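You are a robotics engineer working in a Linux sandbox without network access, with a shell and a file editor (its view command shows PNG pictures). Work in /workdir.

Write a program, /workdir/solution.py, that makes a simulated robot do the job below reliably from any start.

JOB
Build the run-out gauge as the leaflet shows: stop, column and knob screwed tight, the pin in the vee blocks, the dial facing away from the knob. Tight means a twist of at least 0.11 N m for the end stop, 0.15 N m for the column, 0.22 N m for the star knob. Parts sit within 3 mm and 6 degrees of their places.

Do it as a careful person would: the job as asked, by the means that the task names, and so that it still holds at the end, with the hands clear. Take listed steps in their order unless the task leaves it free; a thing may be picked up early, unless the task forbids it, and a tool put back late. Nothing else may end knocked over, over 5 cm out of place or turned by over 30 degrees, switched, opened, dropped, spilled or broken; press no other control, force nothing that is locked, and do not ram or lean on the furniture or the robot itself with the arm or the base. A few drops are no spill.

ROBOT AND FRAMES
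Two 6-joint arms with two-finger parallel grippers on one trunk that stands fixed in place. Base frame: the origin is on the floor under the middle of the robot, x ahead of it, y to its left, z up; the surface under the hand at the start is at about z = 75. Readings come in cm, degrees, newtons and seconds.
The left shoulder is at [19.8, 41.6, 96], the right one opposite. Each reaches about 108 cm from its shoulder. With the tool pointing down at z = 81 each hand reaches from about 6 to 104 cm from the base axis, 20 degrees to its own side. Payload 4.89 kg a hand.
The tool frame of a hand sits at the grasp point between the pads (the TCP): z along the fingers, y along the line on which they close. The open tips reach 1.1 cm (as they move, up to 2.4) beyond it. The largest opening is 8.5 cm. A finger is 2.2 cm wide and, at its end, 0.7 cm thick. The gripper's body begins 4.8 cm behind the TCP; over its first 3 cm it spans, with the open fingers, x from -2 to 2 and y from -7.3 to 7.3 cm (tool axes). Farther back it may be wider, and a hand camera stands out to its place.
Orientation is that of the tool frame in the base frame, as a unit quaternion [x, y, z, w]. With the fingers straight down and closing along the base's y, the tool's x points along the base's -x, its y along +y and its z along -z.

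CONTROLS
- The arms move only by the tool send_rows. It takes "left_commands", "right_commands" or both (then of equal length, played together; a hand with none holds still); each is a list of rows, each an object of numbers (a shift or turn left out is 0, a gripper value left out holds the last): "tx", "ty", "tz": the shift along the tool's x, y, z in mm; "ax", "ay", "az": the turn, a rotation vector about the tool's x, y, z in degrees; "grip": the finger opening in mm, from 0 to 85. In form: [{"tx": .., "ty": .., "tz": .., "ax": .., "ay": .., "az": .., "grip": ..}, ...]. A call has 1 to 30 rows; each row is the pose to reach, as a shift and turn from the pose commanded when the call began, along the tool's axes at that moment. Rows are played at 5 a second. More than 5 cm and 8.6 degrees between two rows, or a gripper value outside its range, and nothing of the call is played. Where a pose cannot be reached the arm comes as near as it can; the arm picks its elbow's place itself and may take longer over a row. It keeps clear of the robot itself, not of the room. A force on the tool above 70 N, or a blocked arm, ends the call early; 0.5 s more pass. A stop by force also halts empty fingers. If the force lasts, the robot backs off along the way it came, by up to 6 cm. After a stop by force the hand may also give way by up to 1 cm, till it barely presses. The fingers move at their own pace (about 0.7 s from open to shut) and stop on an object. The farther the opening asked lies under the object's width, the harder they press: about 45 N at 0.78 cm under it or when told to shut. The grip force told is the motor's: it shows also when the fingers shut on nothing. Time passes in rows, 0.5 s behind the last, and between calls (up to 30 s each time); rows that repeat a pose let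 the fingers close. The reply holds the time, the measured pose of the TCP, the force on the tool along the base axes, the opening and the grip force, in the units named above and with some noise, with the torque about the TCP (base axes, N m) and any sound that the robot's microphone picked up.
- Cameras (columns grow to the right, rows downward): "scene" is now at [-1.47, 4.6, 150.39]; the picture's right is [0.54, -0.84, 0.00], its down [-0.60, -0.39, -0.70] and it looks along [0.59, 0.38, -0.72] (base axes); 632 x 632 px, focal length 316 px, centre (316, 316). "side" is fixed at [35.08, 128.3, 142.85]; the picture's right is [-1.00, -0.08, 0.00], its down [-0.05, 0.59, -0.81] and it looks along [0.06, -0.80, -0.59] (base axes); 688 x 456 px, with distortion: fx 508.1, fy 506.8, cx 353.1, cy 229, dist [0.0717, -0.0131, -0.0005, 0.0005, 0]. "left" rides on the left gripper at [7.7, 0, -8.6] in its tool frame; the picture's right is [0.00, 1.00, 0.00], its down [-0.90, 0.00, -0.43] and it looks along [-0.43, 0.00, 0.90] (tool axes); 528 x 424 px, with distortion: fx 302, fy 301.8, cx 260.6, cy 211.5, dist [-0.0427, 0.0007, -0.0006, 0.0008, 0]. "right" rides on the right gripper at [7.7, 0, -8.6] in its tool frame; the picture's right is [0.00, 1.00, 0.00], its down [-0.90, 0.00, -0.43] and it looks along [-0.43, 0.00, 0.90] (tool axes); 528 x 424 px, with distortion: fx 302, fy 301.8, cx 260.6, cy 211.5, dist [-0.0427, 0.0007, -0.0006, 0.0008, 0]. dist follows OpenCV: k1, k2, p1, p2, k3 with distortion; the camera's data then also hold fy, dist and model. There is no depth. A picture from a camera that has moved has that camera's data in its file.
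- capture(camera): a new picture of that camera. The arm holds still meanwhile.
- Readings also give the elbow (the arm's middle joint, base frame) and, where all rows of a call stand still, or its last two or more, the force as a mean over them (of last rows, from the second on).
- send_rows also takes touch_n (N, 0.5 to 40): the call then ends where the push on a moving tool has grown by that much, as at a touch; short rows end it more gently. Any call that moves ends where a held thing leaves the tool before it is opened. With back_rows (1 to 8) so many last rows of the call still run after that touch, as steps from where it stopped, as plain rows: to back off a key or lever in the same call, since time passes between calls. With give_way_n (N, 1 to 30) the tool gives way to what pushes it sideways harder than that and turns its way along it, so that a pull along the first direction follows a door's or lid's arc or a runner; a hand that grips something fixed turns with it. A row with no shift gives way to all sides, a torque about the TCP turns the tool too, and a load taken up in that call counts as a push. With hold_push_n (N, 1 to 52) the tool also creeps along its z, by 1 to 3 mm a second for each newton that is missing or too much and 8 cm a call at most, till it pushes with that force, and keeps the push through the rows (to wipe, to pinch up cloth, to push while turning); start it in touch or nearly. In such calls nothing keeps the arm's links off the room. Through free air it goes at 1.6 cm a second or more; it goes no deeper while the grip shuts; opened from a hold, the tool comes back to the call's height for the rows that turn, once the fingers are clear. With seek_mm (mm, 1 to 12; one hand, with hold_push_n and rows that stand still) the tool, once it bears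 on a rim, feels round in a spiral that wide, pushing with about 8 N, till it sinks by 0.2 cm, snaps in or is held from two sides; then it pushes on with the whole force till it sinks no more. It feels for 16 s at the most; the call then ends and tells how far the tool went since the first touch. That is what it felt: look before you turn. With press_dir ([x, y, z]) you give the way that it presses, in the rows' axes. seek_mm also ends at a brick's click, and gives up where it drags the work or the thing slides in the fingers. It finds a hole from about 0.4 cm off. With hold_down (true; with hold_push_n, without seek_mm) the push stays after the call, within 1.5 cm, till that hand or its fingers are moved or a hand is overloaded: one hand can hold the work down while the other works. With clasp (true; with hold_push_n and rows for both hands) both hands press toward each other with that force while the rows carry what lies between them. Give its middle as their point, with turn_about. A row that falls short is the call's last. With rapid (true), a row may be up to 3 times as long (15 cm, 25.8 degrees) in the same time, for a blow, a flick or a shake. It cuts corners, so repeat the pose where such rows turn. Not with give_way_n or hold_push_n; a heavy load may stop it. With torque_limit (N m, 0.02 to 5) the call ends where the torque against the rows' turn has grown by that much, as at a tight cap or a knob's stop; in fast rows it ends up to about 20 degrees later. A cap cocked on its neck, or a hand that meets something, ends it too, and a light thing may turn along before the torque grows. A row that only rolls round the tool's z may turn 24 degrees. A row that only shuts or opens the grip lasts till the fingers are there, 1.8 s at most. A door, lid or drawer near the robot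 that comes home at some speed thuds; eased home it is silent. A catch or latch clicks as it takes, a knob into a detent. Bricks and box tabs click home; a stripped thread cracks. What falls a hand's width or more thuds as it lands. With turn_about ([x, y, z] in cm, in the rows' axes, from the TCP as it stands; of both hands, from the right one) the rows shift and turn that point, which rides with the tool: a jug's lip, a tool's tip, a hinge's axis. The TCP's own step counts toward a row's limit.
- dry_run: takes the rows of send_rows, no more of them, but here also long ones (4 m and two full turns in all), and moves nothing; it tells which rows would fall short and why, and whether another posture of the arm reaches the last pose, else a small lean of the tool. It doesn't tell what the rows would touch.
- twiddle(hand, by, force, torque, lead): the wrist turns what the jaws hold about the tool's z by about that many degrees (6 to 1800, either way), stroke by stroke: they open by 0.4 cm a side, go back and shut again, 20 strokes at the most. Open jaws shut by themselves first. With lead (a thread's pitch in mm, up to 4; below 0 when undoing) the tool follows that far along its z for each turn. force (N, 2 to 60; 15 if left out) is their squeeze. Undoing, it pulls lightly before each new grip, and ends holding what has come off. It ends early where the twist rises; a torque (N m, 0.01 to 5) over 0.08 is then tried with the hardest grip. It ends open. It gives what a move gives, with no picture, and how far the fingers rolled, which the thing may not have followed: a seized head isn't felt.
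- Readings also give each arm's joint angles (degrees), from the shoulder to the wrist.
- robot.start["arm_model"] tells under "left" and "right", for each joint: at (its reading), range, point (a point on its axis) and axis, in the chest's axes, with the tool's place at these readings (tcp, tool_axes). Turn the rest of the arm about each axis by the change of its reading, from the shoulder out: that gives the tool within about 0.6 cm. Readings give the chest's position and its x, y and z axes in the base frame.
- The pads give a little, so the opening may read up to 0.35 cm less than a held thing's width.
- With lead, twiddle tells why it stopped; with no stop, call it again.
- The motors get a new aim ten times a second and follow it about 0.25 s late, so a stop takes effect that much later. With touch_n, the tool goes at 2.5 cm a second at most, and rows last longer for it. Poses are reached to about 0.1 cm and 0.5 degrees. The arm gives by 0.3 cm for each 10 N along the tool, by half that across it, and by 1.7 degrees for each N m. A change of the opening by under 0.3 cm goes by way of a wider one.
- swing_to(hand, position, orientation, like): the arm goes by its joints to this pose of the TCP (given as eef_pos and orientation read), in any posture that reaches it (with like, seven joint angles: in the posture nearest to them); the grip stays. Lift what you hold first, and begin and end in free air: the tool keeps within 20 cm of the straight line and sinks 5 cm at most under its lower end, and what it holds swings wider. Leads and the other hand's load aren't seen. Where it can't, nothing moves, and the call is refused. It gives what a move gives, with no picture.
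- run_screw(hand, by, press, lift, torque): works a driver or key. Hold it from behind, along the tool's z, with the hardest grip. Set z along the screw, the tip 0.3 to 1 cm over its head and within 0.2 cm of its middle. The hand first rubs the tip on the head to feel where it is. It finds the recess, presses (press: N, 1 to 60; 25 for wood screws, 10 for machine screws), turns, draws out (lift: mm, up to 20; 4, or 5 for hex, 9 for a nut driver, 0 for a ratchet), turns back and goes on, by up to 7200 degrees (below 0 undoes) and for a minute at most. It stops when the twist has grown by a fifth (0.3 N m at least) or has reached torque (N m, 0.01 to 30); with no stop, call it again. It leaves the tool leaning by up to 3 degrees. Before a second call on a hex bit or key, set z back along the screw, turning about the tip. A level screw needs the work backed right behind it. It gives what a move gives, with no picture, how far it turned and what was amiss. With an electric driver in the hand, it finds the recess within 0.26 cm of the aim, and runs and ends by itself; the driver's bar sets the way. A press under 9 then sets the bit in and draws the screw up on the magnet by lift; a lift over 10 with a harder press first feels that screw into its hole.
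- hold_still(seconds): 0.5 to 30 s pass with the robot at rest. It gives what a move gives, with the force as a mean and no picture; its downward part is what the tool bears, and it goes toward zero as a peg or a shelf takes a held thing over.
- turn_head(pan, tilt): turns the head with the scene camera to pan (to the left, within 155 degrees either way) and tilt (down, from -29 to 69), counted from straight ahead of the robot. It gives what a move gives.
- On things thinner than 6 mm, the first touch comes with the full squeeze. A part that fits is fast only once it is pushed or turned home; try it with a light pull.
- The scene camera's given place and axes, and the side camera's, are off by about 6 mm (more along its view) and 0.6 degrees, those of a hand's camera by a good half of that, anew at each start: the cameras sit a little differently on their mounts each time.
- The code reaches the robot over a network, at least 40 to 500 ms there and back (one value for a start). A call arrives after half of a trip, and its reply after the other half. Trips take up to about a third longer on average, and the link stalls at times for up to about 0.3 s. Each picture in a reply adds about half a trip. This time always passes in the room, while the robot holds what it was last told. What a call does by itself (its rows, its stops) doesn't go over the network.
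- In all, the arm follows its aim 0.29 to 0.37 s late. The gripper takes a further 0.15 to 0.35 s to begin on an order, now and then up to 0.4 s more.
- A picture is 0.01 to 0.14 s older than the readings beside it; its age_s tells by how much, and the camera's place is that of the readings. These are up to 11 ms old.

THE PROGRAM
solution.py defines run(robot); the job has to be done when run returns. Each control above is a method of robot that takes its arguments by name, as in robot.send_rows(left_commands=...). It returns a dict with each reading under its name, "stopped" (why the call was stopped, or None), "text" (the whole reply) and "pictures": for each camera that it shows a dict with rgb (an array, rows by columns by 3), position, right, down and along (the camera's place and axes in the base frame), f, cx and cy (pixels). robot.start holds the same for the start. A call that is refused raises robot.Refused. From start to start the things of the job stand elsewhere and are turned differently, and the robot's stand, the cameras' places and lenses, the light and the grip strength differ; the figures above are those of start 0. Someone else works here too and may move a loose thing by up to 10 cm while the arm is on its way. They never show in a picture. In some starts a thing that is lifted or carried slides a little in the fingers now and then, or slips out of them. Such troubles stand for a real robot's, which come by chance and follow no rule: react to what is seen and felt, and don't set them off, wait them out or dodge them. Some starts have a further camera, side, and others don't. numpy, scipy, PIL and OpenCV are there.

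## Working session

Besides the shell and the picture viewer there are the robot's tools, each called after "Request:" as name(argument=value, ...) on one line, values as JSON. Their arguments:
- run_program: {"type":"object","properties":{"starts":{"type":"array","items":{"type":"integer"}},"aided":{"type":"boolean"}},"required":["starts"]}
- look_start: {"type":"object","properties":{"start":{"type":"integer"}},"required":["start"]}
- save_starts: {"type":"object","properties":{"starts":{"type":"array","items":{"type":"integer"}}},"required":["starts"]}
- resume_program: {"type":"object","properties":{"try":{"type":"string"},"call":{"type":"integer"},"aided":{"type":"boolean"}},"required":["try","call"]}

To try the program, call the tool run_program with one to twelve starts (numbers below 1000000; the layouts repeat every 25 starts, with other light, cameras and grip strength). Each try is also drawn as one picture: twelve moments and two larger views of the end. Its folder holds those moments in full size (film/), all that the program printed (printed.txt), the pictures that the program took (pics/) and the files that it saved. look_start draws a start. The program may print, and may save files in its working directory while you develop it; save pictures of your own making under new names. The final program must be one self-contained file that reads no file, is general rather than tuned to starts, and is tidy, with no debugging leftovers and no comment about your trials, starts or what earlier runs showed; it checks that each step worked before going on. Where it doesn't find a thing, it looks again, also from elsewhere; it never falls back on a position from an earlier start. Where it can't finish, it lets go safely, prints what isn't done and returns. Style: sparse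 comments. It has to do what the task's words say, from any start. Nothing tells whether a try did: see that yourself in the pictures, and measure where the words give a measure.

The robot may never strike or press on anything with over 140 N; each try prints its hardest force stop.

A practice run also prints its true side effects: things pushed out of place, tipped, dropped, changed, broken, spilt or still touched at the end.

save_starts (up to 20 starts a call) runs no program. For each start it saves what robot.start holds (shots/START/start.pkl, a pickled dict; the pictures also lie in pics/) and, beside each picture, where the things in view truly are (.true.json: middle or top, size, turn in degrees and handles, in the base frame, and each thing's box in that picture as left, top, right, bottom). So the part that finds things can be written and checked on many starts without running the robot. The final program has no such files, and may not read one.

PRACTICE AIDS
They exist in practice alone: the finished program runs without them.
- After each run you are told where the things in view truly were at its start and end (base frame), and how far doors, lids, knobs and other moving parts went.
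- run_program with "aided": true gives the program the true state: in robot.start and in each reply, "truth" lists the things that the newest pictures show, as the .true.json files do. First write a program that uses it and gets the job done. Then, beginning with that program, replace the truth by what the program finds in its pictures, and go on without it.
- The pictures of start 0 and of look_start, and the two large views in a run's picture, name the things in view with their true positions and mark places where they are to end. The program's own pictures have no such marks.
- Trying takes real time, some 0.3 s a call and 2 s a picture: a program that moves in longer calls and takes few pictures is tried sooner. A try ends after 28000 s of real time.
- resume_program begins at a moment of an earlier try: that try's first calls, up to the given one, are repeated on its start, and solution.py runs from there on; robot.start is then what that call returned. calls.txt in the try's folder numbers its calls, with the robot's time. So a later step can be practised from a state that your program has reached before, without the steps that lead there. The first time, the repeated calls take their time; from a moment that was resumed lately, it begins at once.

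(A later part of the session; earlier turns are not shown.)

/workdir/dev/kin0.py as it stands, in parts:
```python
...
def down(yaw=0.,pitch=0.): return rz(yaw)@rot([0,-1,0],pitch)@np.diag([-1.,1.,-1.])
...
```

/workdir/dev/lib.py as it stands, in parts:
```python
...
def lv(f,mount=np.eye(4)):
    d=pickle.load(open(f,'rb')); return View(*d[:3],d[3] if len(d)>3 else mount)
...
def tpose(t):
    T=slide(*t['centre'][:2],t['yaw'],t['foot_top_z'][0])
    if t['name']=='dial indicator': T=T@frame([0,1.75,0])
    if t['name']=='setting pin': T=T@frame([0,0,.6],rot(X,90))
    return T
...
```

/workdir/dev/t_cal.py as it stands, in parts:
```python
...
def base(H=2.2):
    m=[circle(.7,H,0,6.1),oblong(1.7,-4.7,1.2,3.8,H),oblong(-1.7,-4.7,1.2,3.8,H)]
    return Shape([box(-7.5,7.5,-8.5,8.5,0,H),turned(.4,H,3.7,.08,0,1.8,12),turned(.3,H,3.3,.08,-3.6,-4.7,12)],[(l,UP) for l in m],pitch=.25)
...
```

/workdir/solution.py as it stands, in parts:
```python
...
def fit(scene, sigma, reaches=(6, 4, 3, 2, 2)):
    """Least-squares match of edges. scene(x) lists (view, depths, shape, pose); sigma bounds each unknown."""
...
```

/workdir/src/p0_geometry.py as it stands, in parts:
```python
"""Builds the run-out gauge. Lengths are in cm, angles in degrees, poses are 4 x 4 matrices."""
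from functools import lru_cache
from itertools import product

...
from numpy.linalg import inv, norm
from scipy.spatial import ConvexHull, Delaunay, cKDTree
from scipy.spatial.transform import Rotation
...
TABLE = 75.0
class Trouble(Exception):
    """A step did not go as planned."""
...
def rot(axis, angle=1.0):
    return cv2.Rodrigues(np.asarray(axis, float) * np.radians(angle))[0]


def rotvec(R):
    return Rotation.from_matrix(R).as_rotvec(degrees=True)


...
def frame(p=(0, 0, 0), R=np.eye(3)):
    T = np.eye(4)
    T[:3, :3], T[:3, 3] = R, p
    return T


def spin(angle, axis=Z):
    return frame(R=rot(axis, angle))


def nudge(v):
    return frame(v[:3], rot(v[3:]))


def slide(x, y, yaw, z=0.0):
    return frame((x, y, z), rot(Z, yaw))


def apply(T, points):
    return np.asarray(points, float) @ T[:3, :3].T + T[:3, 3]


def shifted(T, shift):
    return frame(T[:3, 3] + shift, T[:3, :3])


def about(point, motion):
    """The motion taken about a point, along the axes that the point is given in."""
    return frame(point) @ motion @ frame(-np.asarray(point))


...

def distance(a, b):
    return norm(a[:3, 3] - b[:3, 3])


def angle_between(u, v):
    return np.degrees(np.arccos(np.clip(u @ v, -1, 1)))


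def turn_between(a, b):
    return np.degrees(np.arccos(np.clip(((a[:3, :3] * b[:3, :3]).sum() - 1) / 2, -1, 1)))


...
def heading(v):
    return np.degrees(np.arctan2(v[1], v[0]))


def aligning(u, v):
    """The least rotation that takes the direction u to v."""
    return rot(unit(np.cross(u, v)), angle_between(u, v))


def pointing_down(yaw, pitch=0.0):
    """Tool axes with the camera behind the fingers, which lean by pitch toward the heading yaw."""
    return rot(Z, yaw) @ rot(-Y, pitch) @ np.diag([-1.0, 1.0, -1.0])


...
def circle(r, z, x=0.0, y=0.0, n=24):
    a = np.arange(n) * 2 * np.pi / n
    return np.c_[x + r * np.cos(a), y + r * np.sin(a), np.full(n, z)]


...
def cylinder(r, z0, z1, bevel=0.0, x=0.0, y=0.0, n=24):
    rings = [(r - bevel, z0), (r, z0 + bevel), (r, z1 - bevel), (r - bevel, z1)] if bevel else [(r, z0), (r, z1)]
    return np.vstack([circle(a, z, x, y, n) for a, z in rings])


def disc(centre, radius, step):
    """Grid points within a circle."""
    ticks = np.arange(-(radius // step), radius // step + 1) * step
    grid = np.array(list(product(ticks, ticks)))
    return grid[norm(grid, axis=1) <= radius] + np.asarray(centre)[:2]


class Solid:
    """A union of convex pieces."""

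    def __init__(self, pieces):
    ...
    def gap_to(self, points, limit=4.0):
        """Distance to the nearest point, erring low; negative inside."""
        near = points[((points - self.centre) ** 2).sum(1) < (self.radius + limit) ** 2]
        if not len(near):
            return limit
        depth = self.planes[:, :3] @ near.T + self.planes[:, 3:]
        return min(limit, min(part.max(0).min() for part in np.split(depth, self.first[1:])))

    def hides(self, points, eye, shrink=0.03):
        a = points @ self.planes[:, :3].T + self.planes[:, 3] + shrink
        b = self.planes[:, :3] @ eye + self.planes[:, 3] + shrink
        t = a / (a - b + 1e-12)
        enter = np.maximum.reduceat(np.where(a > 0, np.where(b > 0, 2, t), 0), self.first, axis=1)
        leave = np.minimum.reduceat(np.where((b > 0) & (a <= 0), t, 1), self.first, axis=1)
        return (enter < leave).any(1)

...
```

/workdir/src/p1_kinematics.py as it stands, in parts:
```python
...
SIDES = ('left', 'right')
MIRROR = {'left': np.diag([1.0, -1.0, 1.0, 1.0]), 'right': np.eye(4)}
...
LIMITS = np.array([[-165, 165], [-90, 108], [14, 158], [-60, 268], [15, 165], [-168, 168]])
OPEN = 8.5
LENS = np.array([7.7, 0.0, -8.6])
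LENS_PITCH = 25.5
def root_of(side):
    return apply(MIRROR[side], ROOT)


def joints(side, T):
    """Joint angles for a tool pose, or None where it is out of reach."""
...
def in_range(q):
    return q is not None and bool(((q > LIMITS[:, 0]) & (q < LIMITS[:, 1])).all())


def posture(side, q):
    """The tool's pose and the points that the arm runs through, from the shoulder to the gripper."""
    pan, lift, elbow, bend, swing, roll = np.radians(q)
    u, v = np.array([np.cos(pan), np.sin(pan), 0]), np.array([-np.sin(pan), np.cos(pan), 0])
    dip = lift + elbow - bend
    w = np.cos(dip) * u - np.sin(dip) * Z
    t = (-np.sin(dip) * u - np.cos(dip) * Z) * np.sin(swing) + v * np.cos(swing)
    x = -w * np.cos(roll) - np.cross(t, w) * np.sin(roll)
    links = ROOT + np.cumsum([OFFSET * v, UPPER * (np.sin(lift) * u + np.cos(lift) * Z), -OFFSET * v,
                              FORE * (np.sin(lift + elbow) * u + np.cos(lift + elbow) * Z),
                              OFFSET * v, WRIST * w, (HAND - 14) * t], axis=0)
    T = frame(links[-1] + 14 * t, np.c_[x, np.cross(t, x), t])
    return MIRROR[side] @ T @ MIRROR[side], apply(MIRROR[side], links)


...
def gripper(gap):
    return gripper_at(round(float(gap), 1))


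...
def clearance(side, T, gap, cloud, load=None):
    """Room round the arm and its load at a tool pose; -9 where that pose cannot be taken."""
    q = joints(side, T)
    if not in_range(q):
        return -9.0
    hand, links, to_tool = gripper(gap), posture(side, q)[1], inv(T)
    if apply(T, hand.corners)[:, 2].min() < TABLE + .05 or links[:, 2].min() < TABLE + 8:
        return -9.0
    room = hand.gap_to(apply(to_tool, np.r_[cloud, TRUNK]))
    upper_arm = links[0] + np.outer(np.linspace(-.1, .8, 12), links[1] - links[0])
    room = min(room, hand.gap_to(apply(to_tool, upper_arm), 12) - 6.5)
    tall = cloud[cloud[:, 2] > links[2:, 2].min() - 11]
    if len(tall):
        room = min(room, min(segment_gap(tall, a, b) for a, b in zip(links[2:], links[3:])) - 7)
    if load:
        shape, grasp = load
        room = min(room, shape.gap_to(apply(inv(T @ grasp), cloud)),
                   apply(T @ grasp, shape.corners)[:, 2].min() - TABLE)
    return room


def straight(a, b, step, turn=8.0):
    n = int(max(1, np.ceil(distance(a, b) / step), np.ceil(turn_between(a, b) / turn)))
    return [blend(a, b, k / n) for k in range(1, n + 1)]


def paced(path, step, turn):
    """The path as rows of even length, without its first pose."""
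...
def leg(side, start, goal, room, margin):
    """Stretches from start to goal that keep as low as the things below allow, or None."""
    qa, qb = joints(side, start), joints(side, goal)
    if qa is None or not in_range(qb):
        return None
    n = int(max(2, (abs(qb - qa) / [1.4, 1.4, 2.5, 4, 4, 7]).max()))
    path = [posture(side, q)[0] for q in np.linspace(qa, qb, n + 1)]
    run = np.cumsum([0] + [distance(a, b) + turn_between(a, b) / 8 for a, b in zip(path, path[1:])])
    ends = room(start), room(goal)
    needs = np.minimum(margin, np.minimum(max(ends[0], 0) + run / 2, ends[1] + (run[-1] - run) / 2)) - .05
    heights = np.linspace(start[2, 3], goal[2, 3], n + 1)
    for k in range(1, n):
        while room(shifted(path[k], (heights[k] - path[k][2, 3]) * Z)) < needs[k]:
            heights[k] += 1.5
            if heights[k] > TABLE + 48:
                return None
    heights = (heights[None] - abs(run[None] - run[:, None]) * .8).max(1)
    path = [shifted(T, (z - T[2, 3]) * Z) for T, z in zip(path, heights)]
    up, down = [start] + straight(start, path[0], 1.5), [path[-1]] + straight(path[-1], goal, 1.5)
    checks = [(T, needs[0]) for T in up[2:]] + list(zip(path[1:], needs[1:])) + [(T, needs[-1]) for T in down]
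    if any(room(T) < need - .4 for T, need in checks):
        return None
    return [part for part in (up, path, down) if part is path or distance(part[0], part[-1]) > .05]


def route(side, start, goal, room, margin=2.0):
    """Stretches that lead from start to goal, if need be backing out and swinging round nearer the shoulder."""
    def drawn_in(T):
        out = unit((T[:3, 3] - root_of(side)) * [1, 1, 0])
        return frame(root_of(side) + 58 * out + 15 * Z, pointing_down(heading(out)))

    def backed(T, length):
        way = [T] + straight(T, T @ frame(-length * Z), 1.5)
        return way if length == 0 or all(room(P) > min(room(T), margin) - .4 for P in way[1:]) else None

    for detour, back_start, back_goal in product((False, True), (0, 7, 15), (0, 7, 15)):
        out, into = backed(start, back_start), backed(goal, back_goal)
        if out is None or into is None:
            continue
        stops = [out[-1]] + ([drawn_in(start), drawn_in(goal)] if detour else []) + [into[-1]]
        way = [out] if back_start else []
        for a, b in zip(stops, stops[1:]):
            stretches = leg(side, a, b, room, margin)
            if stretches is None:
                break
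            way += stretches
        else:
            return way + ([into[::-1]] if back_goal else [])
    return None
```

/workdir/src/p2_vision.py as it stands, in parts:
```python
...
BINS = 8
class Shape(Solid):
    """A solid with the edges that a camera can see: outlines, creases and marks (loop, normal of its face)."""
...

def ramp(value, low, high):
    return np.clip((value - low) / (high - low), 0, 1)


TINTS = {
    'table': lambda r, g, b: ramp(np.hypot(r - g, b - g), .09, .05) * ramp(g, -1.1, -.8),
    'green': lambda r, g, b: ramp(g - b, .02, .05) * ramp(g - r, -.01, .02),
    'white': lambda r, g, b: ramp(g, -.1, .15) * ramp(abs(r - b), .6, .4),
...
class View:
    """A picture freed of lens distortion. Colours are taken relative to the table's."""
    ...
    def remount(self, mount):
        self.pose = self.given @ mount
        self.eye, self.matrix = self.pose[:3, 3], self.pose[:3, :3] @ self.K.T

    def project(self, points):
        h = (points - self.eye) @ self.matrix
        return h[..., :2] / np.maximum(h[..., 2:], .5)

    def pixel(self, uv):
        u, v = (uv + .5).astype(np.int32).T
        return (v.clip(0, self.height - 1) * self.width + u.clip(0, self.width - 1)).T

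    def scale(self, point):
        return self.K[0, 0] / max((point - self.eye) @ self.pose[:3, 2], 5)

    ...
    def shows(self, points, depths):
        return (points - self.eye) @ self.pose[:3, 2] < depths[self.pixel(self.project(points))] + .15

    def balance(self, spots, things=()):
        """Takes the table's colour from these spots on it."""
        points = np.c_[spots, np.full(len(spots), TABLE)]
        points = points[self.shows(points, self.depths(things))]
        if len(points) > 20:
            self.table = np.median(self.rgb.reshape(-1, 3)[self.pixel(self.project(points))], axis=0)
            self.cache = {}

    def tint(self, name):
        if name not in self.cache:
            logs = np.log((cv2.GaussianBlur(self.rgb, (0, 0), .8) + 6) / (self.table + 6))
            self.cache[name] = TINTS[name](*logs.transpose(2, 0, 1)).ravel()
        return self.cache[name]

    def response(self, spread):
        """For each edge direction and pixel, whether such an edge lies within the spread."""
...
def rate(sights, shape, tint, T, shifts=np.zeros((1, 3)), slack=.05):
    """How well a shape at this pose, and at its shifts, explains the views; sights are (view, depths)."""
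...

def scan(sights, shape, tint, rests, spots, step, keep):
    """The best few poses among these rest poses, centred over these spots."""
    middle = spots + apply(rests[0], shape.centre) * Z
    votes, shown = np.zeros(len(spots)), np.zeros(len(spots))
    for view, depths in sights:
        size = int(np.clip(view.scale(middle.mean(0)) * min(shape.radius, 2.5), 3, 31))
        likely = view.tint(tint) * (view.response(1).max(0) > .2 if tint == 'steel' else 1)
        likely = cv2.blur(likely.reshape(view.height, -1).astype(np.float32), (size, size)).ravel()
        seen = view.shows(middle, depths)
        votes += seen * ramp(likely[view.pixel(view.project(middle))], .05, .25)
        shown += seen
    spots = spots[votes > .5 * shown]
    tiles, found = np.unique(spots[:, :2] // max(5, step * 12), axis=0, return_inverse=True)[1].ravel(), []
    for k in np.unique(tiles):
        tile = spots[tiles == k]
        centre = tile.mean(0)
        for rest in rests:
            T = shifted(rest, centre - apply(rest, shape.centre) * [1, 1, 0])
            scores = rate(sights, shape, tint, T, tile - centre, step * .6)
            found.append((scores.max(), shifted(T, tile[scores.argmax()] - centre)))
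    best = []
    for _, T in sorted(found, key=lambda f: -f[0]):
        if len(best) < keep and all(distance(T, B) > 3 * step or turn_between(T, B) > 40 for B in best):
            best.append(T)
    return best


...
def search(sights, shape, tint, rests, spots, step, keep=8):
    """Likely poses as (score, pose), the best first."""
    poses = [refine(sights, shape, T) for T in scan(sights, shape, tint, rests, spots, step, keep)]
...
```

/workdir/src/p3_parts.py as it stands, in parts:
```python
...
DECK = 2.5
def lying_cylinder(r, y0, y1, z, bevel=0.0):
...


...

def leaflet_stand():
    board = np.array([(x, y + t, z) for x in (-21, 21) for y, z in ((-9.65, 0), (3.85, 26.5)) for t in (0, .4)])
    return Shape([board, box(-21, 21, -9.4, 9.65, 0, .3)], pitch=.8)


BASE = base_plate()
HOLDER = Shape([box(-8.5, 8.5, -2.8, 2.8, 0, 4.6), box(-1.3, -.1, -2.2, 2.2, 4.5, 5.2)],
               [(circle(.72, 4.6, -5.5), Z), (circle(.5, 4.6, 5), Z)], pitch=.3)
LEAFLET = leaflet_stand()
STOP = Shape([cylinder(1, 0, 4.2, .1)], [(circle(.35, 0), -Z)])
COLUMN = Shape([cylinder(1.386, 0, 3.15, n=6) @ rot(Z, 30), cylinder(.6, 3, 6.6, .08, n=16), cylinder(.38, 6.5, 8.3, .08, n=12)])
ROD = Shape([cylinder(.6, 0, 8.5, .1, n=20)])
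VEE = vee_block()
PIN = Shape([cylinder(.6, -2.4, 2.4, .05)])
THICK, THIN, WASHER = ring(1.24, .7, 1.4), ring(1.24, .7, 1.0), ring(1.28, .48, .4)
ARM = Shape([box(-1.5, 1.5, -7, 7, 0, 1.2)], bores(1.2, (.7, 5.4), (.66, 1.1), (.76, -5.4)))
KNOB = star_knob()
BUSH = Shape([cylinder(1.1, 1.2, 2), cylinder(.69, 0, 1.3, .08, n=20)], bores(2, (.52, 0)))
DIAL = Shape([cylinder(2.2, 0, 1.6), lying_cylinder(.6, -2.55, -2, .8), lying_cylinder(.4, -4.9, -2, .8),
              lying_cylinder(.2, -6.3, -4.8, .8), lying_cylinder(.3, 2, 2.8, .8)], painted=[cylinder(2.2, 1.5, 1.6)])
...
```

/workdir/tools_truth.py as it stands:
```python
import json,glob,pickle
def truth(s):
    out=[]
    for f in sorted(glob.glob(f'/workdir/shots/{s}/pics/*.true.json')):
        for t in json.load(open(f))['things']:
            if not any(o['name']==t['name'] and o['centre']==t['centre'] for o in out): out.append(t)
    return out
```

View /workdir/pics/a.png

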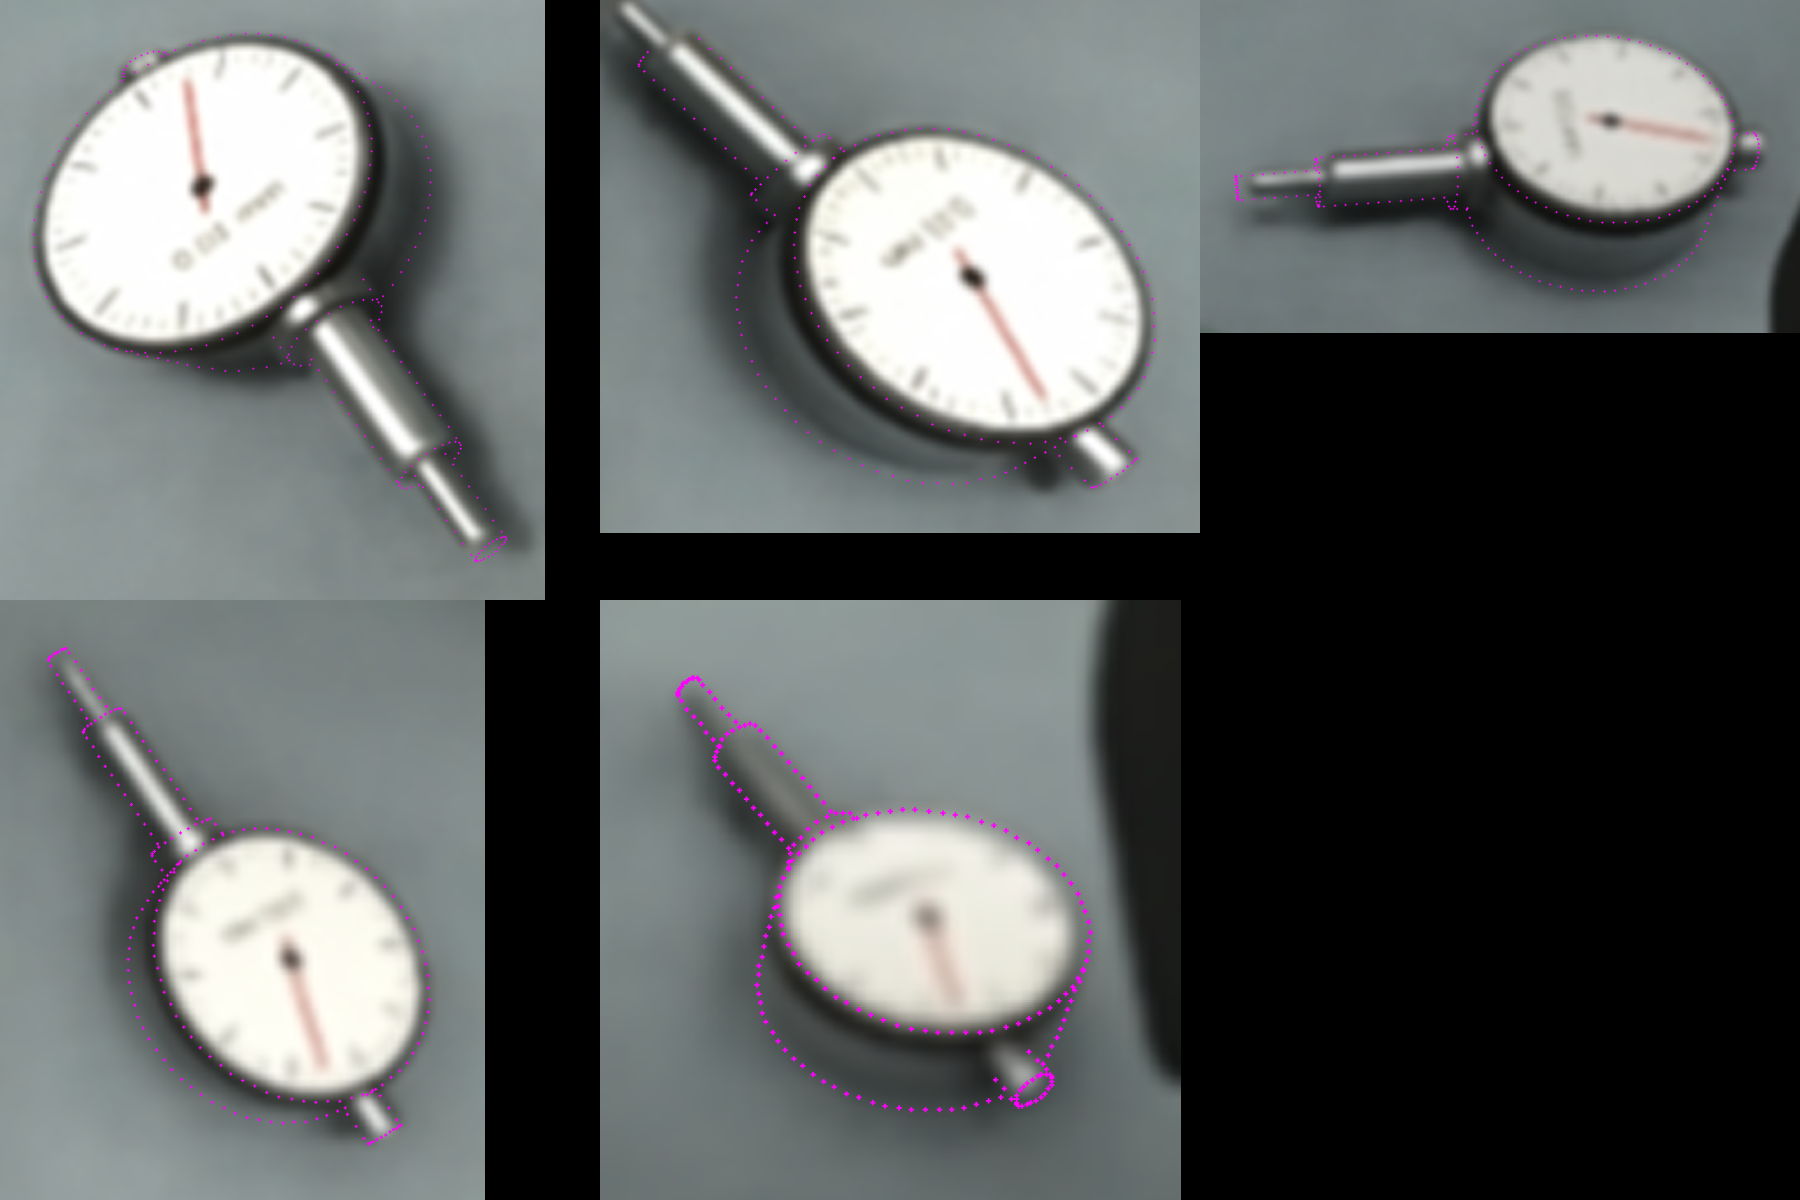

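```bash
cd /workdir && python3 - <<'EOF'
import re
def sub(path, old, new):
    s=open(path).read(); assert s.count(old)==1,(path,old,s.count(old)); open(path,'w').write(s.replace(old,new))
sub('src/p0_geometry.py','from functools import lru_cache\n','from collections import namedtuple\nfrom functools import lru_cache\n')
sub('src/p0_geometry.py','ConvexHull, Delaunay, cKDTree','ConvexHull, cKDTree')
sub('src/p0_geometry.py','''def disc(centre, radius, step):
    """Grid points within a circle."""
    ticks = np.arange(-(radius // step), radius // step + 1) * step
    grid = np.array(list(product(ticks, ticks)))
    return grid[norm(grid, axis=1) <= radius] + np.asarray(centre)[:2]
''','''def disc(centre, radius, step):
    """Grid points within a circle, at the table's height."""
    ticks = np.arange(-(radius // step), radius // step + 1) * step
    grid = np.array(list(product(ticks, ticks, [0.0])))
    return grid[norm(grid, axis=1) <= radius] + [centre[0], centre[1], TABLE]


def ramp(value, low, high):
    return np.clip((value - low) / (high - low), 0, 1)
''')
sub('src/p0_geometry.py','''def distance(a, b):''','''def raised(T, height):
    return shifted(T, height * Z)


def backed(T, length):
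    return T @ frame(-length * Z)


def level_gap(p, q):
    return norm((p - q)[..., :2], axis=-1)


def distance(a, b):''')
sub('src/p0_geometry.py','''    def hides(self''','''    def lowest(self, T):
        return apply(T, self.corners)[:, 2].min()

    def hides(self''')
s=open('src/p1_kinematics.py').read()
s=s.replace('''    if apply(T, hand.corners)[:, 2].min() < TABLE + .05 or''','''    if hand.lowest(T) < TABLE + .05 or''')
s=s.replace('''        room = min(room, shape.gap_to(apply(inv(T @ grasp), cloud)),
                   apply(T @ grasp, shape.corners)[:, 2].min() - TABLE)''','''        room = min(room, shape.gap_to(apply(inv(T @ grasp), cloud)), shape.lowest(T @ grasp) - TABLE)''')
s=s.replace('shifted(path[k], (heights[k] - path[k][2, 3]) * Z)','raised(path[k], heights[k] - path[k][2, 3])').replace('shifted(T, (z - T[2, 3]) * Z)','raised(T, z - T[2, 3])')
s=s.replace('''    def backed(T, length):
        way = [T] + straight(T, T @ frame(-length * Z), 1.5)''','''    def way_out(T, length):
        way = [T] + straight(T, backed(T, length), 1.5)''').replace('backed(start, back_start), backed(goal, back_goal)','way_out(start, back_start), way_out(goal, back_goal)')
s=s.replace('''def posture(side, q):''','''def strain(side, T):
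    """How awkward a pose is for an arm; infinite where it is out of reach."""
    q = joints(side, T)
    if not in_range(q):
        return np.inf
    slack = np.minimum(q - LIMITS[:, 0], LIMITS[:, 1] - q)
    return 3 * (ramp(slack, 22, 0) ** 2).sum() + abs(q[5]) / 150 + (angle_between(T[:3, 2], -Z) / 25) ** 2


def posture(side, q):''')
open('src/p1_kinematics.py','w').write(s)

p='src/p2_vision.py'
sub(p,'''def ramp(value, low, high):
    return np.clip((value - low) / (high - low), 0, 1)


''','')
sub(p,"'green': lambda r, g, b: ramp(g - b, .02, .05) * ramp(g - r, -.01, .02),","'green': lambda r, g, b: (.4 + .6 * ramp(g - b, .02, .05)) * ramp(g - r, -.03, 0),")
sub(p,'''        points = np.c_[spots, np.full(len(spots), TABLE)]
        points = points[self.shows(points, self.depths(things))]''','''        points = spots[self.shows(spots, self.depths(things))]''')
s=open(p).read()
a=s.index('def scan('); b=s.index('    tiles, found = ')
s=s[:a]+'''def promising(sights, shape, tint, rest, spots):
    """The spots over which the views show the right colour."""
    middle = spots + apply(rest, shape.centre) * Z
    votes, shown = np.zeros(len(spots)), np.zeros(len(spots))
    for view, depths in sights:
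        size = int(np.clip(view.scale(middle.mean(0)) * min(shape.radius, 2.5), 3, 31))
        likely = view.tint(tint) * (view.response(1).max(0) > .2 if tint == 'steel' else 1)
        likely = cv2.blur(likely.reshape(view.height, -1).astype(np.float32), (size, size)).ravel()
        seen = view.shows(middle, depths)
        votes += seen * ramp(likely[view.pixel(view.project(middle))], .05, .25)
        shown += seen
    return spots[votes > .5 * shown]


def scan(sights, shape, tint, rests, spots, step, keep):
    """The best few poses among these rest poses, centred over these spots."""
'''+s[b:]
s+='''

def table_edge(sights, origin, outward, distances):
    """The nearest long straight edge at the table's height, as (normal, offset), or None."""
    lines = []
    for turn in range(-12, 13):
        normal = rot(Z, turn) @ outward
        along = np.cross(Z, normal)
        points = origin + distances[:, None, None] * normal + np.arange(-33, 34, 1.5)[:, None] * along
        total, count = 0, 12
        for view, depths in sights:
            uv = view.project(points)
            du, dv = np.moveaxis(view.project(points + .1 * along) - uv, -1, 0)
            bins = np.round(np.arctan2(du, -dv) / np.pi * BINS).astype(int) % BINS
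            seen = view.shows(points, depths)
            total = total + (view.response(2)[bins, view.pixel(uv)] * seen).sum(1, dtype=float)
            count = count + seen.sum(1)
        lines += [(score, d, normal) for score, d in zip(total / count, distances)]
    best = max(line[0] for line in lines)
    if best < .2:
        return None
    nearest = min(d for score, d, _ in lines if score > .7 * best)
    _, d, normal = max((line for line in lines if line[1] < nearest + 1), key=lambda line: line[0])
    return normal, origin @ normal + d
'''
open(p,'w').write(s)

p='src/p3_parts.py'
s=open(p).read()
a=s.index('DIAL = ')
s=s[:a]+'''DIAL = dial_indicator()

Grip = namedtuple('Grip', 'point axes width depth cost', defaults=[0])
Thread = namedtuple('Thread', 'lead start needed torque')


class Thing:
    """downs are the sides that it can rest on; it looks alike when turned by period about its z (0: round)."""

    def __init__(self, name, shape, tint, period=360, downs=(-Z,)):
        self.name, self.shape, self.tint, self.period = name, shape, tint, period
        turns = [spin(180, X) if down[2] > 0 else frame(R=aligning(down, -Z)) for down in downs]
        self.rests = [raised(T, -shape.lowest(T)) for T in turns]
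        self.pose = None

    def headings(self, rest):
        """A pose in each heading that looks different."""
        period = self.period if abs(rest[2, 2]) > .9 else 360
        return [spin(a) @ rest for a in np.arange(0, period or 1, np.clip(40 / self.shape.radius, 7, 20))]


class Part(Thing):
    """seat is its pose on the base, entry how far over that it can first touch, and turns are as good as none."""

    def __init__(self, name, shape, tint, seat, entry, grips, turns, thread=None, mate=None, **looks):
        super().__init__(name, shape, tint, **looks)
        self.seat, self.entry, self.grips, self.turns = seat, entry, grips, turns
        self.thread, self.mate = thread, mate
        self.last_seen, self.fitted = None, False


def kit():
    """The parts in the leaflet's order."""
    def grip(z, width, depth, axes=circle(1, 0), cost=0, y=0):
        return Grip(np.array([0, y, z]), np.array(axes), width, depth, cost)

    def at(x, y, z):
        return frame((x, y, z))

    spins, still = [spin(a) for a in range(0, 360, 15)], [np.eye(4)]
    flat, tall, any_side = dict(period=0), dict(period=0, downs=(-Z, -X)), (-Z, -X, Z)
    stop = Part('end stop', STOP, 'yellow', at(-3.45, -4.8, DECK), 1.1, [grip(3.1, 2, .9)], spins,
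                Thread(1.0, .4, .11, .18), **tall)
    column = Part('column', COLUMN, 'steel', at(0, 1.7, DECK), 1.2,
                  [grip(2.5, 2.4, .9, circle(1, 0, n=6)), grip(5.2, 1.2, .6, cost=4)], spins,
                  Thread(1.25, .5, .15, .24), period=60, downs=(-Z, -X))
    rod = Part('guide rod', ROD, 'steel', at(0, 6, 1.3), 1.2, [grip(7.4, 1.2, .9), grip(1.1, 1.2, .9, cost=1)],
               spins + [about(ROD.centre, spin(180, X)) @ S for S in spins], **tall)
    vees = [Part('vee block', VEE, 'black', at(x, -4.8, 1.3), 1.2,
                 [grip(3.4, 3.6, .9, (Y, -Y)), grip(2.9, 1, .7, (X, -X), 2)], spins[::12], period=180, downs=(-Z, -X))
            for x in (-1.7, 1.7)]
    pin = Part('setting pin', PIN, 'steel', frame((.1, -4.8, 5.55), aligning(-X, -Z)), .6, [grip(0, 1.2, .35, (Y, -Y))],
               [spin(a, X) @ spin(b) for a in (0, 180) for b in (0, -20, 20)], period=0, downs=(-X,))
    thick = Part('thick spacer', THICK, 'blue', at(0, 1.7, 5.6), 5.2, [grip(.7, 2.48, .5)], spins, **tall)
    thin = Part('thin spacer', THIN, 'red', at(0, 1.7, 7), 3.8, [grip(.5, 2.48, .35)], spins, **tall)
    arm = Part('gauge arm', ARM, 'yellow', at(0, .6, 8), 2.8,
               [grip(.6, 3, .42, (X, -X), abs(y) * .6, y) for y in (0, -3, 3, -5.5, 5.5)], still)
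    washer = Part('washer', WASHER, 'steel', at(0, 1.7, 9.2), 1.6, [grip(.25, 2.56, .25)], spins, **flat)
    knob = Part('star knob', KNOB, 'black', at(0, 1.7, 9.6), 1.2, [grip(2.1, 3.65, .9)], spins,
                Thread(1.25, .75, .22, .33), period=60, downs=any_side)
    bush = Part('stem bush', BUSH, 'yellow', at(0, -4.8, 8), 1.2, [grip(1.65, 2.2, .38)], spins,
                mate=(arm, -5.4 * Y), period=0, downs=any_side)
    askew = [axis for axis in circle(1, 0) if .1 < abs(axis[1]) < .8]
    dial = Part('dial indicator', DIAL, 'white', frame((0, -4, 12.5), rot(X, 90)), 3.7,
                [grip(.8, 4.4, .65, (X, -X)), grip(.8, 4.4, .65, askew, 6), grip(.8, 1.6, .9, (Z, -Z), y=1)],
                [about(.8 * Z, spin(a, Y)) for a in range(0, 360, 15)], mate=(bush, 0 * Y))
    return [stop, column, rod, *vees, pin, thick, thin, arm, washer, knob, bush, dial]
'''
s=s.replace('''def leaflet_stand():''','''def dial_indicator():
    stem = [lying_cylinder(r, y0, y1, .8) for r, y0, y1 in ((.6, -2.5, -2), (.42, -4.7, -2), (.2, -6.2, -4.6), (.3, 2, 2.85))]
    shape = Shape([cylinder(2.2, 0, 1.6)] + stem, [(circle(2.03, 1.63), Z)], painted=[cylinder(2.2, 1.5, 1.6)])
    shape.weights *= np.where(shape.marked, 1, np.where(norm(shape.points[:, :2], axis=1) < 2.25, .1, 1.2))
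    return shape


def leaflet_stand():''')
open(p,'w').write(s)
EOF
cat > src/p4_hand.py <<'EOF'


# ---------------------------------------------------------------- one arm

class Rig:
    """The robot and its latest readings."""

    def __init__(self, robot):
        self.robot, self.now = robot, robot.start

    def call(self, control, **arguments):
        try:
            reply = getattr(self.robot, control)(**arguments)
        except self.robot.Refused as refusal:
            raise Trouble(f'{control} was refused: {refusal}')
        if 'left_eef_pos' in reply:
            self.now = reply
        return reply

    def picture(self, camera):
        self.call('hold_still', seconds=.5)
        return self.call('capture', camera=camera)['pictures'][camera]


class Hand:
    def __init__(self, rig, side):
        self.rig, self.side, self.root = rig, side, root_of(side)
        self.mount = np.eye(4)
        self.calibrated = self.parked = False
        self.part = self.grip = self.grasp = None

    def reading(self, name):
        return np.array(self.rig.now[f'{self.side}_{name}'])

    @property
    def pose(self):
        return frame(self.reading('eef_pos'), Rotation.from_quat(self.reading('orientation')).as_matrix())

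    @property
    def gap(self):
        return float(self.reading('finger_gap'))

    def holds(self, grip):
        return -.4 < self.gap - grip.width < .3

    def send(self, rows, **options):
        self.parked = False
        return self.rig.call('send_rows', **{f'{self.side}_commands': rows}, **options)['stopped']

    def follow(self, poses, opening=None, **options):
        """Plays the poses as rows and tells why the arm stopped early, if it did."""
        start, rows = self.pose, []
        for k, T in enumerate(poses):
            step = inv(start) @ T
            row = dict(zip(('tx', 'ty', 'tz', 'ax', 'ay', 'az'), np.r_[step[:3, 3] * 10, rotvec(step[:3, :3])].tolist()))
            rows.append(row if opening is None else dict(row, grip=float(opening * 10)))
            if len(rows) == 30 or turn_between(start, T) > 165 or k == len(poses) - 1:
                stopped = self.send(rows, **options)
                if stopped:
                    return stopped
                start, rows = T, []
        return None

    def line(self, goal, step=1.5, **options):
        return self.follow(straight(self.pose, goal, step), **options)

    def settle(self, goal, tolerance=.04):
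        for _ in range(5):
            error = self.pose[:3, 3] - goal[:3, 3]
            if norm(error * [1, 1, .6]) < tolerance and turn_between(self.pose, goal) < .4:
                break
            stopped = self.follow(straight(self.pose, goal, .8) + [goal])
            if stopped:
                raise Trouble(stopped)

    def set_opening(self, opening):
        self.send([{'grip': float(np.clip(opening, 0, OPEN) * 10)}] * 2)

    def look(self):
        picture = self.rig.picture(self.side)
        q, limbs = joints(self.side, self.pose), []
        if q is not None:
            links = np.r_[[self.root - 18 * Z, self.root], posture(self.side, q)[1][:4]]
            limbs = np.vstack([np.linspace(a, b, 9) for a, b in zip(links, links[1:])])
        if self.part:
            self.part.pose = self.pose @ self.grasp
        return View(picture, self.pose, self.gap, self.mount, limbs)
EOF
cat > src/p5_bench.py <<'EOF'


# ---------------------------------------------------------------- moving about the table and looking at it

PARKED = frame((-4, -88, TABLE + 39), pointing_down(-100))
BACK_WALL = np.mgrid[-60:61:4, 17:18, 0:60:4].reshape(3, -1).T
WORK_AREA = np.mgrid[-46:32:1.5, -48:0:1.5, 0:1].reshape(3, -1).T
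HEADROOM = 10.3


class Bench:
    def __init__(self, robot):
        self.rig = Rig(robot)
        self.hands = [Hand(self.rig, side) for side in SIDES]
        self.base = Thing('base', BASE, 'green')
        self.holder = Thing('parts holder', HOLDER, 'wood')
        self.leaflet = Thing('leaflet', LEAFLET, 'white')
        self.parts = kit()

    def part(self, name):
        return next(part for part in self.parts if part.name == name)

    def known(self, *without):
        things = [self.base, self.holder, self.leaflet] + self.parts
        return [t for t in things if t.pose is not None and t not in without]

    def cloud(self, *without):
        wall = np.zeros((0, 3)) if self.leaflet.pose is None else apply(self.leaflet.pose, BACK_WALL)
        return np.vstack([wall] + [apply(t.pose, t.shape.cloud) for t in self.known(*without)])

    def hands_for(self, point):
        """The hands, the one better placed to work at this point first."""
        return sorted(self.hands, key=lambda hand: abs(level_gap(point, hand.root) - 52) + 12 * hand.parked)

    def way(self, hand, goal, opening=None):
        cloud, gap = self.cloud(hand.part), max(hand.gap, opening or 0)
        load = (hand.part.shape, hand.grasp) if hand.part else None
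        return route(hand.side, hand.pose, goal, lambda T: clearance(hand.side, T, gap, cloud, load))

    def drive(self, hand, way, opening=None):
        step, turn = (2.4, 6) if hand.part else (4.5, 8)
        stopped = hand.follow([T for stretch in way for T in paced(stretch, step, turn) + [stretch[-1]]], opening)
        if stopped or distance(hand.pose, way[-1][-1]) > 1.5:
            raise Trouble(stopped or 'the arm fell short')

    def travel(self, hand, goal, opening=None):
        """Takes a hand to a pose, with the other one parked; false where no way leads there."""
        way = self.way(hand, goal, opening)
        if way is None:
            return False
        for other in self.hands:
            if other is not hand:
                self.park(other)
        self.drive(hand, way, opening)
        return True

    def go(self, hand, goal, opening=None):
        if not self.travel(hand, goal, opening):
            raise Trouble(f'no way is clear for the {hand.side} arm')

    def park(self, hand):
        if not hand.parked:
            way = self.way(hand, MIRROR[hand.side] @ PARKED @ MIRROR[hand.side])
            if way is None:
                raise Trouble(f'the {hand.side} arm cannot be parked')
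            self.drive(hand, way)
            hand.parked = True

    def viewpoints(self, hand, target, dist, yaw=None, elevation=65, lean=0, of=None):
        """Tool poses that show the target, the nearest to the wished-for one first."""
        yaw = heading(target - hand.root) if yaw is None else yaw
        cloud = self.cloud(hand.part)
        screens = [(t.shape, inv(t.pose)) for t in self.known(hand.part, of) if t.shape.radius > 8]
        options = product(range(-180, 180, 15), range(25, 90, 10), (1, 1.25, 1.6))
        for turn, dip, farther in sorted(options, key=lambda o: abs(o[0]) / 30 + abs(o[1] - elevation) / 12 + 4 * o[2]):
            R = pointing_down(yaw + turn, 90 - LENS_PITCH - dip + lean)
            eye = target - pointing_down(yaw + turn, 90 - dip)[:, 2] * dist * farther
            T = frame(eye - R @ LENS, R)
            if (in_range(joints(hand.side, T)) and gripper(hand.gap if hand.part else OPEN).lowest(T) > TABLE + HEADROOM
                    and not any(shape.hides(apply(to, [target + .3 * Z]), apply(to, eye))[0] for shape, to in screens)
                    and clearance(hand.side, T, OPEN, cloud, hand.part and (hand.part.shape, hand.grasp)) > 2.2):
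                yield T

    def look_at(self, hand, target, dist, **wishes):
        for _, T in zip(range(6), self.viewpoints(hand, target, dist, **wishes)):
            if self.travel(hand, T, None if hand.part else OPEN):
                return self.look(hand)
        return None

    def look(self, hand):
        view = hand.look()
        view.balance(apply(self.leaflet.pose, WORK_AREA), self.known())
        return view

    def sights(self, views, *without):
        return [(view, view.depths(self.known(*without))) for view in views]
EOF
python3 -c "
import pickle; d=pickle.load(open('shots/3/start.pkl','rb')); print([k for k in d], d['head pan, tilt'])"; grep -c . runs/011_start3/calls.txt; cat runs/011_start3/printed.txt runs/011_start24/printed.txt
```

```text
['stopped', 'text', 't', 'left_eef_pos', 'left_orientation', 'left_ft_force', 'left_moment', 'left_finger_gap', 'left_gripper_force', 'left_joint angles', 'left_elbow', 'right_eef_pos', 'right_orientation', 'right_ft_force', 'right_moment', 'right_finger_gap', 'right_gripper_force', 'right_joint angles', 'right_elbow', 'chest position', 'chest axes', 'head pan, tilt', 'pictures', 'arm_model'] [-5.6, 53.3]
73
no view 3
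t 140.4 101
no view 2
t 150.8 94
```

```bash
cd /workdir && python3 - <<'EOF'
def sub(path, old, new):
    s=open(path).read(); assert s.count(old)==1,(path,old,s.count(old)); open(path,'w').write(s.replace(old,new))
sub('src/p3_parts.py','''        self.rests = [raised(T, -shape.lowest(T)) for T in turns]''','''        self.rests = [raised(T, -shape.lowest(T)) if T[2, 2] < .9 else T for T in turns]''')
EOF
cat > src/p6_finder.py <<'EOF'


# ---------------------------------------------------------------- finding things

SURVEY = (-30, -39), (0, -41), (28, -39), (28, -16), (0, -20), (-32, -16)
ROUND_THE_BASE = (-4, 0, 65), (3, -80, 65), (-4, -150, 65), (0, -50, 45), (-2, 0, 80), (0, 50, 45), (3, 90, 65), (-4, 140, 65)
LIKELY, SEEN = .22, .15


def best_of(found):
    return max(found, key=lambda f: f[0], default=(0, None))


class Finder(Bench):
    def __init__(self, robot):
        super().__init__(robot)
        self.edges = []

    def survey(self):
        """Finds the leaflet, the base, the holder and as many parts as a first round of views shows."""
        for hand in self.hands:
            hand.line(raised(hand.pose, PARKED[2, 3] - hand.pose[2, 3]), 4)
            self.park(hand)
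        self.find_leaflet()
        L = self.leaflet.pose
        hand = self.hands_for(apply(L, [0, -30, 0]))[0]
        views = [self.look_at(hand, apply(L, [x, y, 0]), 38, yaw=heading(L[:3, 1]) - x / 2 * (y > -30), lean=8)
                 for x, y in SURVEY]
        views = [view for view in views if view]
        self.find_base(hand, views)
        close_views = self.calibrate(hand)
        for view in views:
            view.remount(hand.mount)
        self.leaflet.pose = self.nearby(self.leaflet, views, 4, [spin(a) for a in range(-6, 7, 2)], .8)[1]
        sights = self.sights(views)
        edges = [table_edge(sights, apply(L, middle), L[:3, :3] @ outward, np.arange(0, 32, .3))
                 for middle, outward in (((0, -36, 0), -Y), ((24, -17, 0), X))]
        self.edges = [edge for edge in edges if edge]
        self.find_holder(hand, views)
        self.find_parts(views + close_views)

    def find_leaflet(self):
        pan, tilt = self.rig.now['head pan, tilt']
        for turn in (0, 25, -25, 50, -50):
            if turn:
                self.rig.call('turn_head', pan=pan + turn, tilt=tilt)
            score, pose = self.sweep(self.leaflet, [View(self.rig.picture('scene'))], disc((62, 15), 70, 1.2), 1.2)
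            if score > SEEN:
                self.leaflet.pose = pose
                return
        raise Trouble('the leaflet was not found')

    def find_base(self, hand, views):
        """Views are taken one by one, since they do not yet agree with each other."""
        spots = disc(apply(self.leaflet.pose, [0, -26, 0]), 36, 1)
        for _ in range(3):
            found = [self.sweep(self.base, [view], spots, 1) for view in views]
            for _, pose in sorted((f for f in found if f[0] > .1), key=lambda f: -f[0])[:3]:
                view = self.look_at(hand, raised(pose, DECK)[:3, 3], 30, elevation=75, lean=5, of=self.base)
                score, pose = self.sweep(self.base, [view] if view else [], disc(pose[:3, 3], 11, .6), .6)
                if score > LIKELY:
                    self.base.pose = pose
                    return
            views = [view for view in (self.look_at(hand, spot, 40) for spot in np.random.permutation(spots)[:4]) if view]
        raise Trouble('the base was not found')

    def calibrate(self, hand):
        """Finds how a hand's camera sits on its mount, and the base's exact pose, from views round the base."""
        B = self.base.pose
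        views = [self.look_at(hand, apply(B, [0, y, DECK]), 20, yaw=heading(B[:3, 3] - hand.root) + turn,
                              elevation=elevation, of=self.base) for y, turn, elevation in ROUND_THE_BASE]
        views = [view for view in views if view]
        sights = self.sights(views, self.base)

        def scene(x):
            for view in views:
                view.remount(hand.mount @ nudge(x[4:]))
            return [(view, depths, BASE, B @ slide(*x[:4])) for view, depths in sights]

        x = fit(scene, [1, 1, 3, 1, .4, .4, .4, .5, .5, .5], (12, 8, 6, 4, 3, 2, 2))
        if len(views) < 3 or rate(sights, BASE, 'green', scene(x)[0][3])[0] < LIKELY:
            raise Trouble(f'the {hand.side} camera could not be checked against the base')
        hand.mount, hand.calibrated = hand.mount @ nudge(x[4:]), True
        self.move_base(B @ slide(*x[:4]))
        return views

    def move_base(self, pose):
        for part in self.parts:
            if part.fitted:
                part.pose = pose @ inv(self.base.pose) @ part.pose
        self.base.pose = pose

    def find_holder(self, hand, views):
        """The rod stands in the holder and the washer lies on its rib, which tells its ends apart."""
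        spots, rod, washer = self.table_spots(1), self.part('guide rod'), self.part('washer')
        for _ in range(6):
            score, pose = self.sweep(self.holder, views, spots, 1)
            if score > SEEN:
                break
            views = views + [view for view in [self.look_at(hand, np.random.permutation(spots)[0], 40)] if view]
        else:
            raise Trouble('the parts holder was not found')
        self.holder.pose = pose
        sights = self.sights(views)
        in_rod_hole, on_rib = frame((-5.5, 0, .4)), frame((-.7, 0, 5.2))
        self.holder.pose = H = max((pose, pose @ spin(180)), key=lambda H: (
            rate(sights, ROD, 'steel', H @ in_rod_hole, slack=.3) + rate(sights, WASHER, 'steel', H @ on_rib, slack=.3)))
        rod.pose, washer.pose = H @ in_rod_hole, H @ on_rib

    def find_parts(self, views):
        """Each spot goes to the kind of part that explains it best."""
        spots, sights, found = self.table_spots(.5), self.sights(views), []
        for part in {part.name: part for part in self.parts if part.pose is None}.values():
            near = promising(sights, part.shape, part.tint, part.rests[0], spots)
            found += [(*f, part.name) for f in search(sights, part.shape, part.tint, part.headings(part.rests[0]), near, .5)]
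        for score, pose, name in sorted(found, key=lambda f: -f[0]):
            part = next((part for part in self.parts if part.name == name and part.pose is None), None)
            if part and score > LIKELY and self.vacant(part, pose):
                part.pose = pose

    def vacant(self, part, pose):
        return part.shape.gap_to(apply(inv(pose), self.cloud(part))) > -.3

    def table_spots(self, step, margin=1.5):
        """Grid points on the table, lifted onto the base, the holder or the leaflet's foot where those lie."""
        spots = apply(self.leaflet.pose, np.mgrid[-58:48:step, -60:14:step, 0:1].reshape(3, -1).T)
        for normal, offset in self.edges:
            spots = spots[spots @ normal < offset - margin]
        for thing, size, height in ((self.leaflet, (21, 9.5), .3), (self.base, (7.5, 8.5), DECK), (self.holder, (8.5, 2.8), 4.6)):
            if thing.pose is not None:
                spots[(abs(apply(inv(thing.pose), spots)[:, :2]) < size).all(1), 2] += height
        return spots

    def sweep(self, thing, views, spots, step, rests=None):
        """The best score and pose for a thing that rests on one of the spots."""
        sights, found = self.sights(views, thing), []
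        for rest in rests or thing.rests[:1]:
            near = promising(sights, thing.shape, thing.tint, rest, spots)
            found += search(sights, thing.shape, thing.tint, thing.headings(rest), near, step)
        return best_of(f for f in found if not isinstance(thing, Part) or self.vacant(thing, f[1]))

    def nearby(self, thing, views, radius, turns, step=.25):
        """The best score and pose close to where a thing is thought to be."""
        centre, upright = apply(thing.pose, thing.shape.centre), shifted(thing.pose, -TABLE * Z)
        return best_of(search(self.sights(views, thing), thing.shape, thing.tint, [S @ upright for S in turns],
                              disc(centre, radius, step), step, keep=3))

    def recognise(self, part, view, radius=1.2):
        """Corrects a part's pose from a close view; false if it is not there."""
        score, pose = self.nearby(part, [view], radius, [T @ inv(frame(R=part.pose[:3, :3])) for T in
                                                         part.headings(frame(R=part.pose[:3, :3]))])
        if score > SEEN:
            part.pose = pose
        return score > SEEN

    def hunt(self, part):
        """Looks over the table for a part, outward from where it was last seen, then again from other sides."""
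        spots, coarse = self.table_spots(.5), self.table_spots(2, 4)
        origin = apply(self.leaflet.pose, [0, -22, 0]) if part.last_seen is None else part.last_seen
        rests, refuted = part.rests[:1] if part.last_seen is None else part.rests, []
        for turn in (0, 70, -70):
            unseen = np.ones(len(coarse), bool)
            for _ in range(14):
                crowd = cKDTree(coarse[unseen]).query_ball_point(coarse[unseen], 8, return_length=True)
                target = coarse[unseen][(level_gap(coarse[unseen], origin) - crowd / 8).argmin()]
                unseen &= level_gap(coarse, target) > 4
                view = self.look_anyhow(target, 30, turn, lean=6)
                if view:
                    unseen &= ~self.covers(view, coarse)
                    score, pose = self.sweep(part, [view], spots[self.covers(view, spots, 0)], .5, rests)
                    if score > SEEN and all(distance(pose, T) > 1.5 for T in refuted):
                        if self.confirm(part, pose, view):
                            return
                        refuted.append(pose)
                if not unseen.any():
                    break
        raise Trouble(f'the {part.name} was not found')

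    def confirm(self, part, pose, first_view):
        """Takes a closer look from another side at what may be the part."""
        part.pose = pose
        view = self.look_anyhow(apply(pose, part.shape.centre), 21, 40, of=part)
        if view and self.recognise(part, view):
            scores = [rate(self.sights([v], part), part.shape, part.tint, part.pose, slack=.15)[0] for v in (view, first_view)]
            if scores[0] > LIKELY and scores[1] > .1:
                return True
        part.pose = None
        return False

    def covers(self, view, spots, room=2):
        """Which spots a view shows large enough, with this much room round them."""
        depths = view.depths(self.known())
        shown = [view.shows(spots + .8 * Z + room * way, depths) for way in (X, Y, -X, -Y)]
        return np.all(shown, axis=0) & (norm(spots - view.eye, axis=1) < 50)

    def look_anyhow(self, target, dist, turn, **wishes):
        for hand in self.hands_for(target):
            view = self.look_at(hand, target, dist, yaw=heading(target - hand.root) + turn, **wishes)
            if view:
                return view
        return None
EOF
cat > dev/t_survey.py <<'EOF'
exec(open('/workdir/dev/lib.py').read())
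class R: start={}
for s in map(int,sys.argv[1:]):
    d=sorted(glob.glob(f'runs/*_start{s}/survey0.pkl'))[-1][:-11]; TL=pickle.load(open(d+'truth.pkl','rb')); TT={t['name']:tpose(t) for t in TL}
    f=Finder(R); t0=time.time()
    sc,L=f.sweep(f.leaflet,[lv(d+'scene.pkl')],disc((62,15),70,1.2),1.2); f.leaflet.pose=L
    err=lambda T,n:'%.2f/%.0f'%(distance(T,TT[n]),turn_between(T,TT[n])) if T is not None else 'none'
    print(s,'leaflet %.2f'%sc,err(L,'leaflet'),'%.0fs'%(time.time()-t0))
    side=min(SIDES,key=lambda h:norm((apply(TT['leaflet'],[0,-30,0])-root_of(h))[:2]))
    V=[lv(x) for x in sorted(glob.glob(d+'survey*.pkl'))]; C=[lv(x) for x in sorted(glob.glob(d+f'cal{side}*.pkl'))]
    for v in V+C: v.balance(apply(L,WORK_AREA),f.known())
    print('  base',['%.2f %s'%(sc,err(T,'gauge base')) for sc,T in [f.sweep(f.base,[v],disc(apply(L,[0,-26,0]),36,1),1) for v in V]],'%.0fs'%(time.time()-t0))
    M,B=pickle.load(open(d+f'mount{side}.pkl','rb')); f.base.pose=B
    for v in V+C: v.remount(M)
    print('  base rate',rate(f.sights(C,f.base),BASE,'green',B))
    sc,f.leaflet.pose=f.nearby(f.leaflet,V,4,[spin(a) for a in range(-6,7,2)],.8); print('  leaflet %.2f'%sc,err(f.leaflet.pose,'leaflet'))
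    S=f.sights(V)
    E=[table_edge(S,apply(L,m),L[:3,:3]@o,np.arange(0,32,.3)) for m,o in (((0,-36,0),-Y),((24,-17,0),X))]; f.edges=[e for e in E if e]
    print('  edges',[e and (round(heading(e[0])-yaw(L)),round(e[1]-L[:3,3]@e[0],1)) for e in E],'%.0fs'%(time.time()-t0))
    print('  holder %.2f'%f.sweep(f.holder,V,f.table_spots(1),1)[0],end=' '); f.find_holder(None,V); print(err(f.holder.pose,'parts holder'))
    f.find_parts(V+C); out=[]
    for p in f.parts:
        if p.pose is None: out.append(p.name+' MISSING'); continue
        c=[tpose(t) for t in TL if t['name']==p.name]; T=min(c,key=lambda T:distance(T,p.pose))
        out.append('%s %.2f e%.2f'%(p.name.split()[-1],rate(f.sights(V+C,p),p.shape,p.tint,p.pose)[0],distance(T,p.pose))+(' %.0f'%turn_between(T,p.pose) if p.period==360 else ''))
    print('  ',' | '.join(out),'%.0fs'%(time.time()-t0))
EOF
(python3 dev/t_survey.py 0 7 18 > /tmp/a.txt 2>&1 &  python3 dev/t_survey.py 3 8 24 > /tmp/b.txt 2>&1; wait); cat /tmp/a.txt /tmp/b.txt
```

```text
Still running in the background as job /tmp/bash_jobs.1000/34b12d3d8032 (pid 2785).
```

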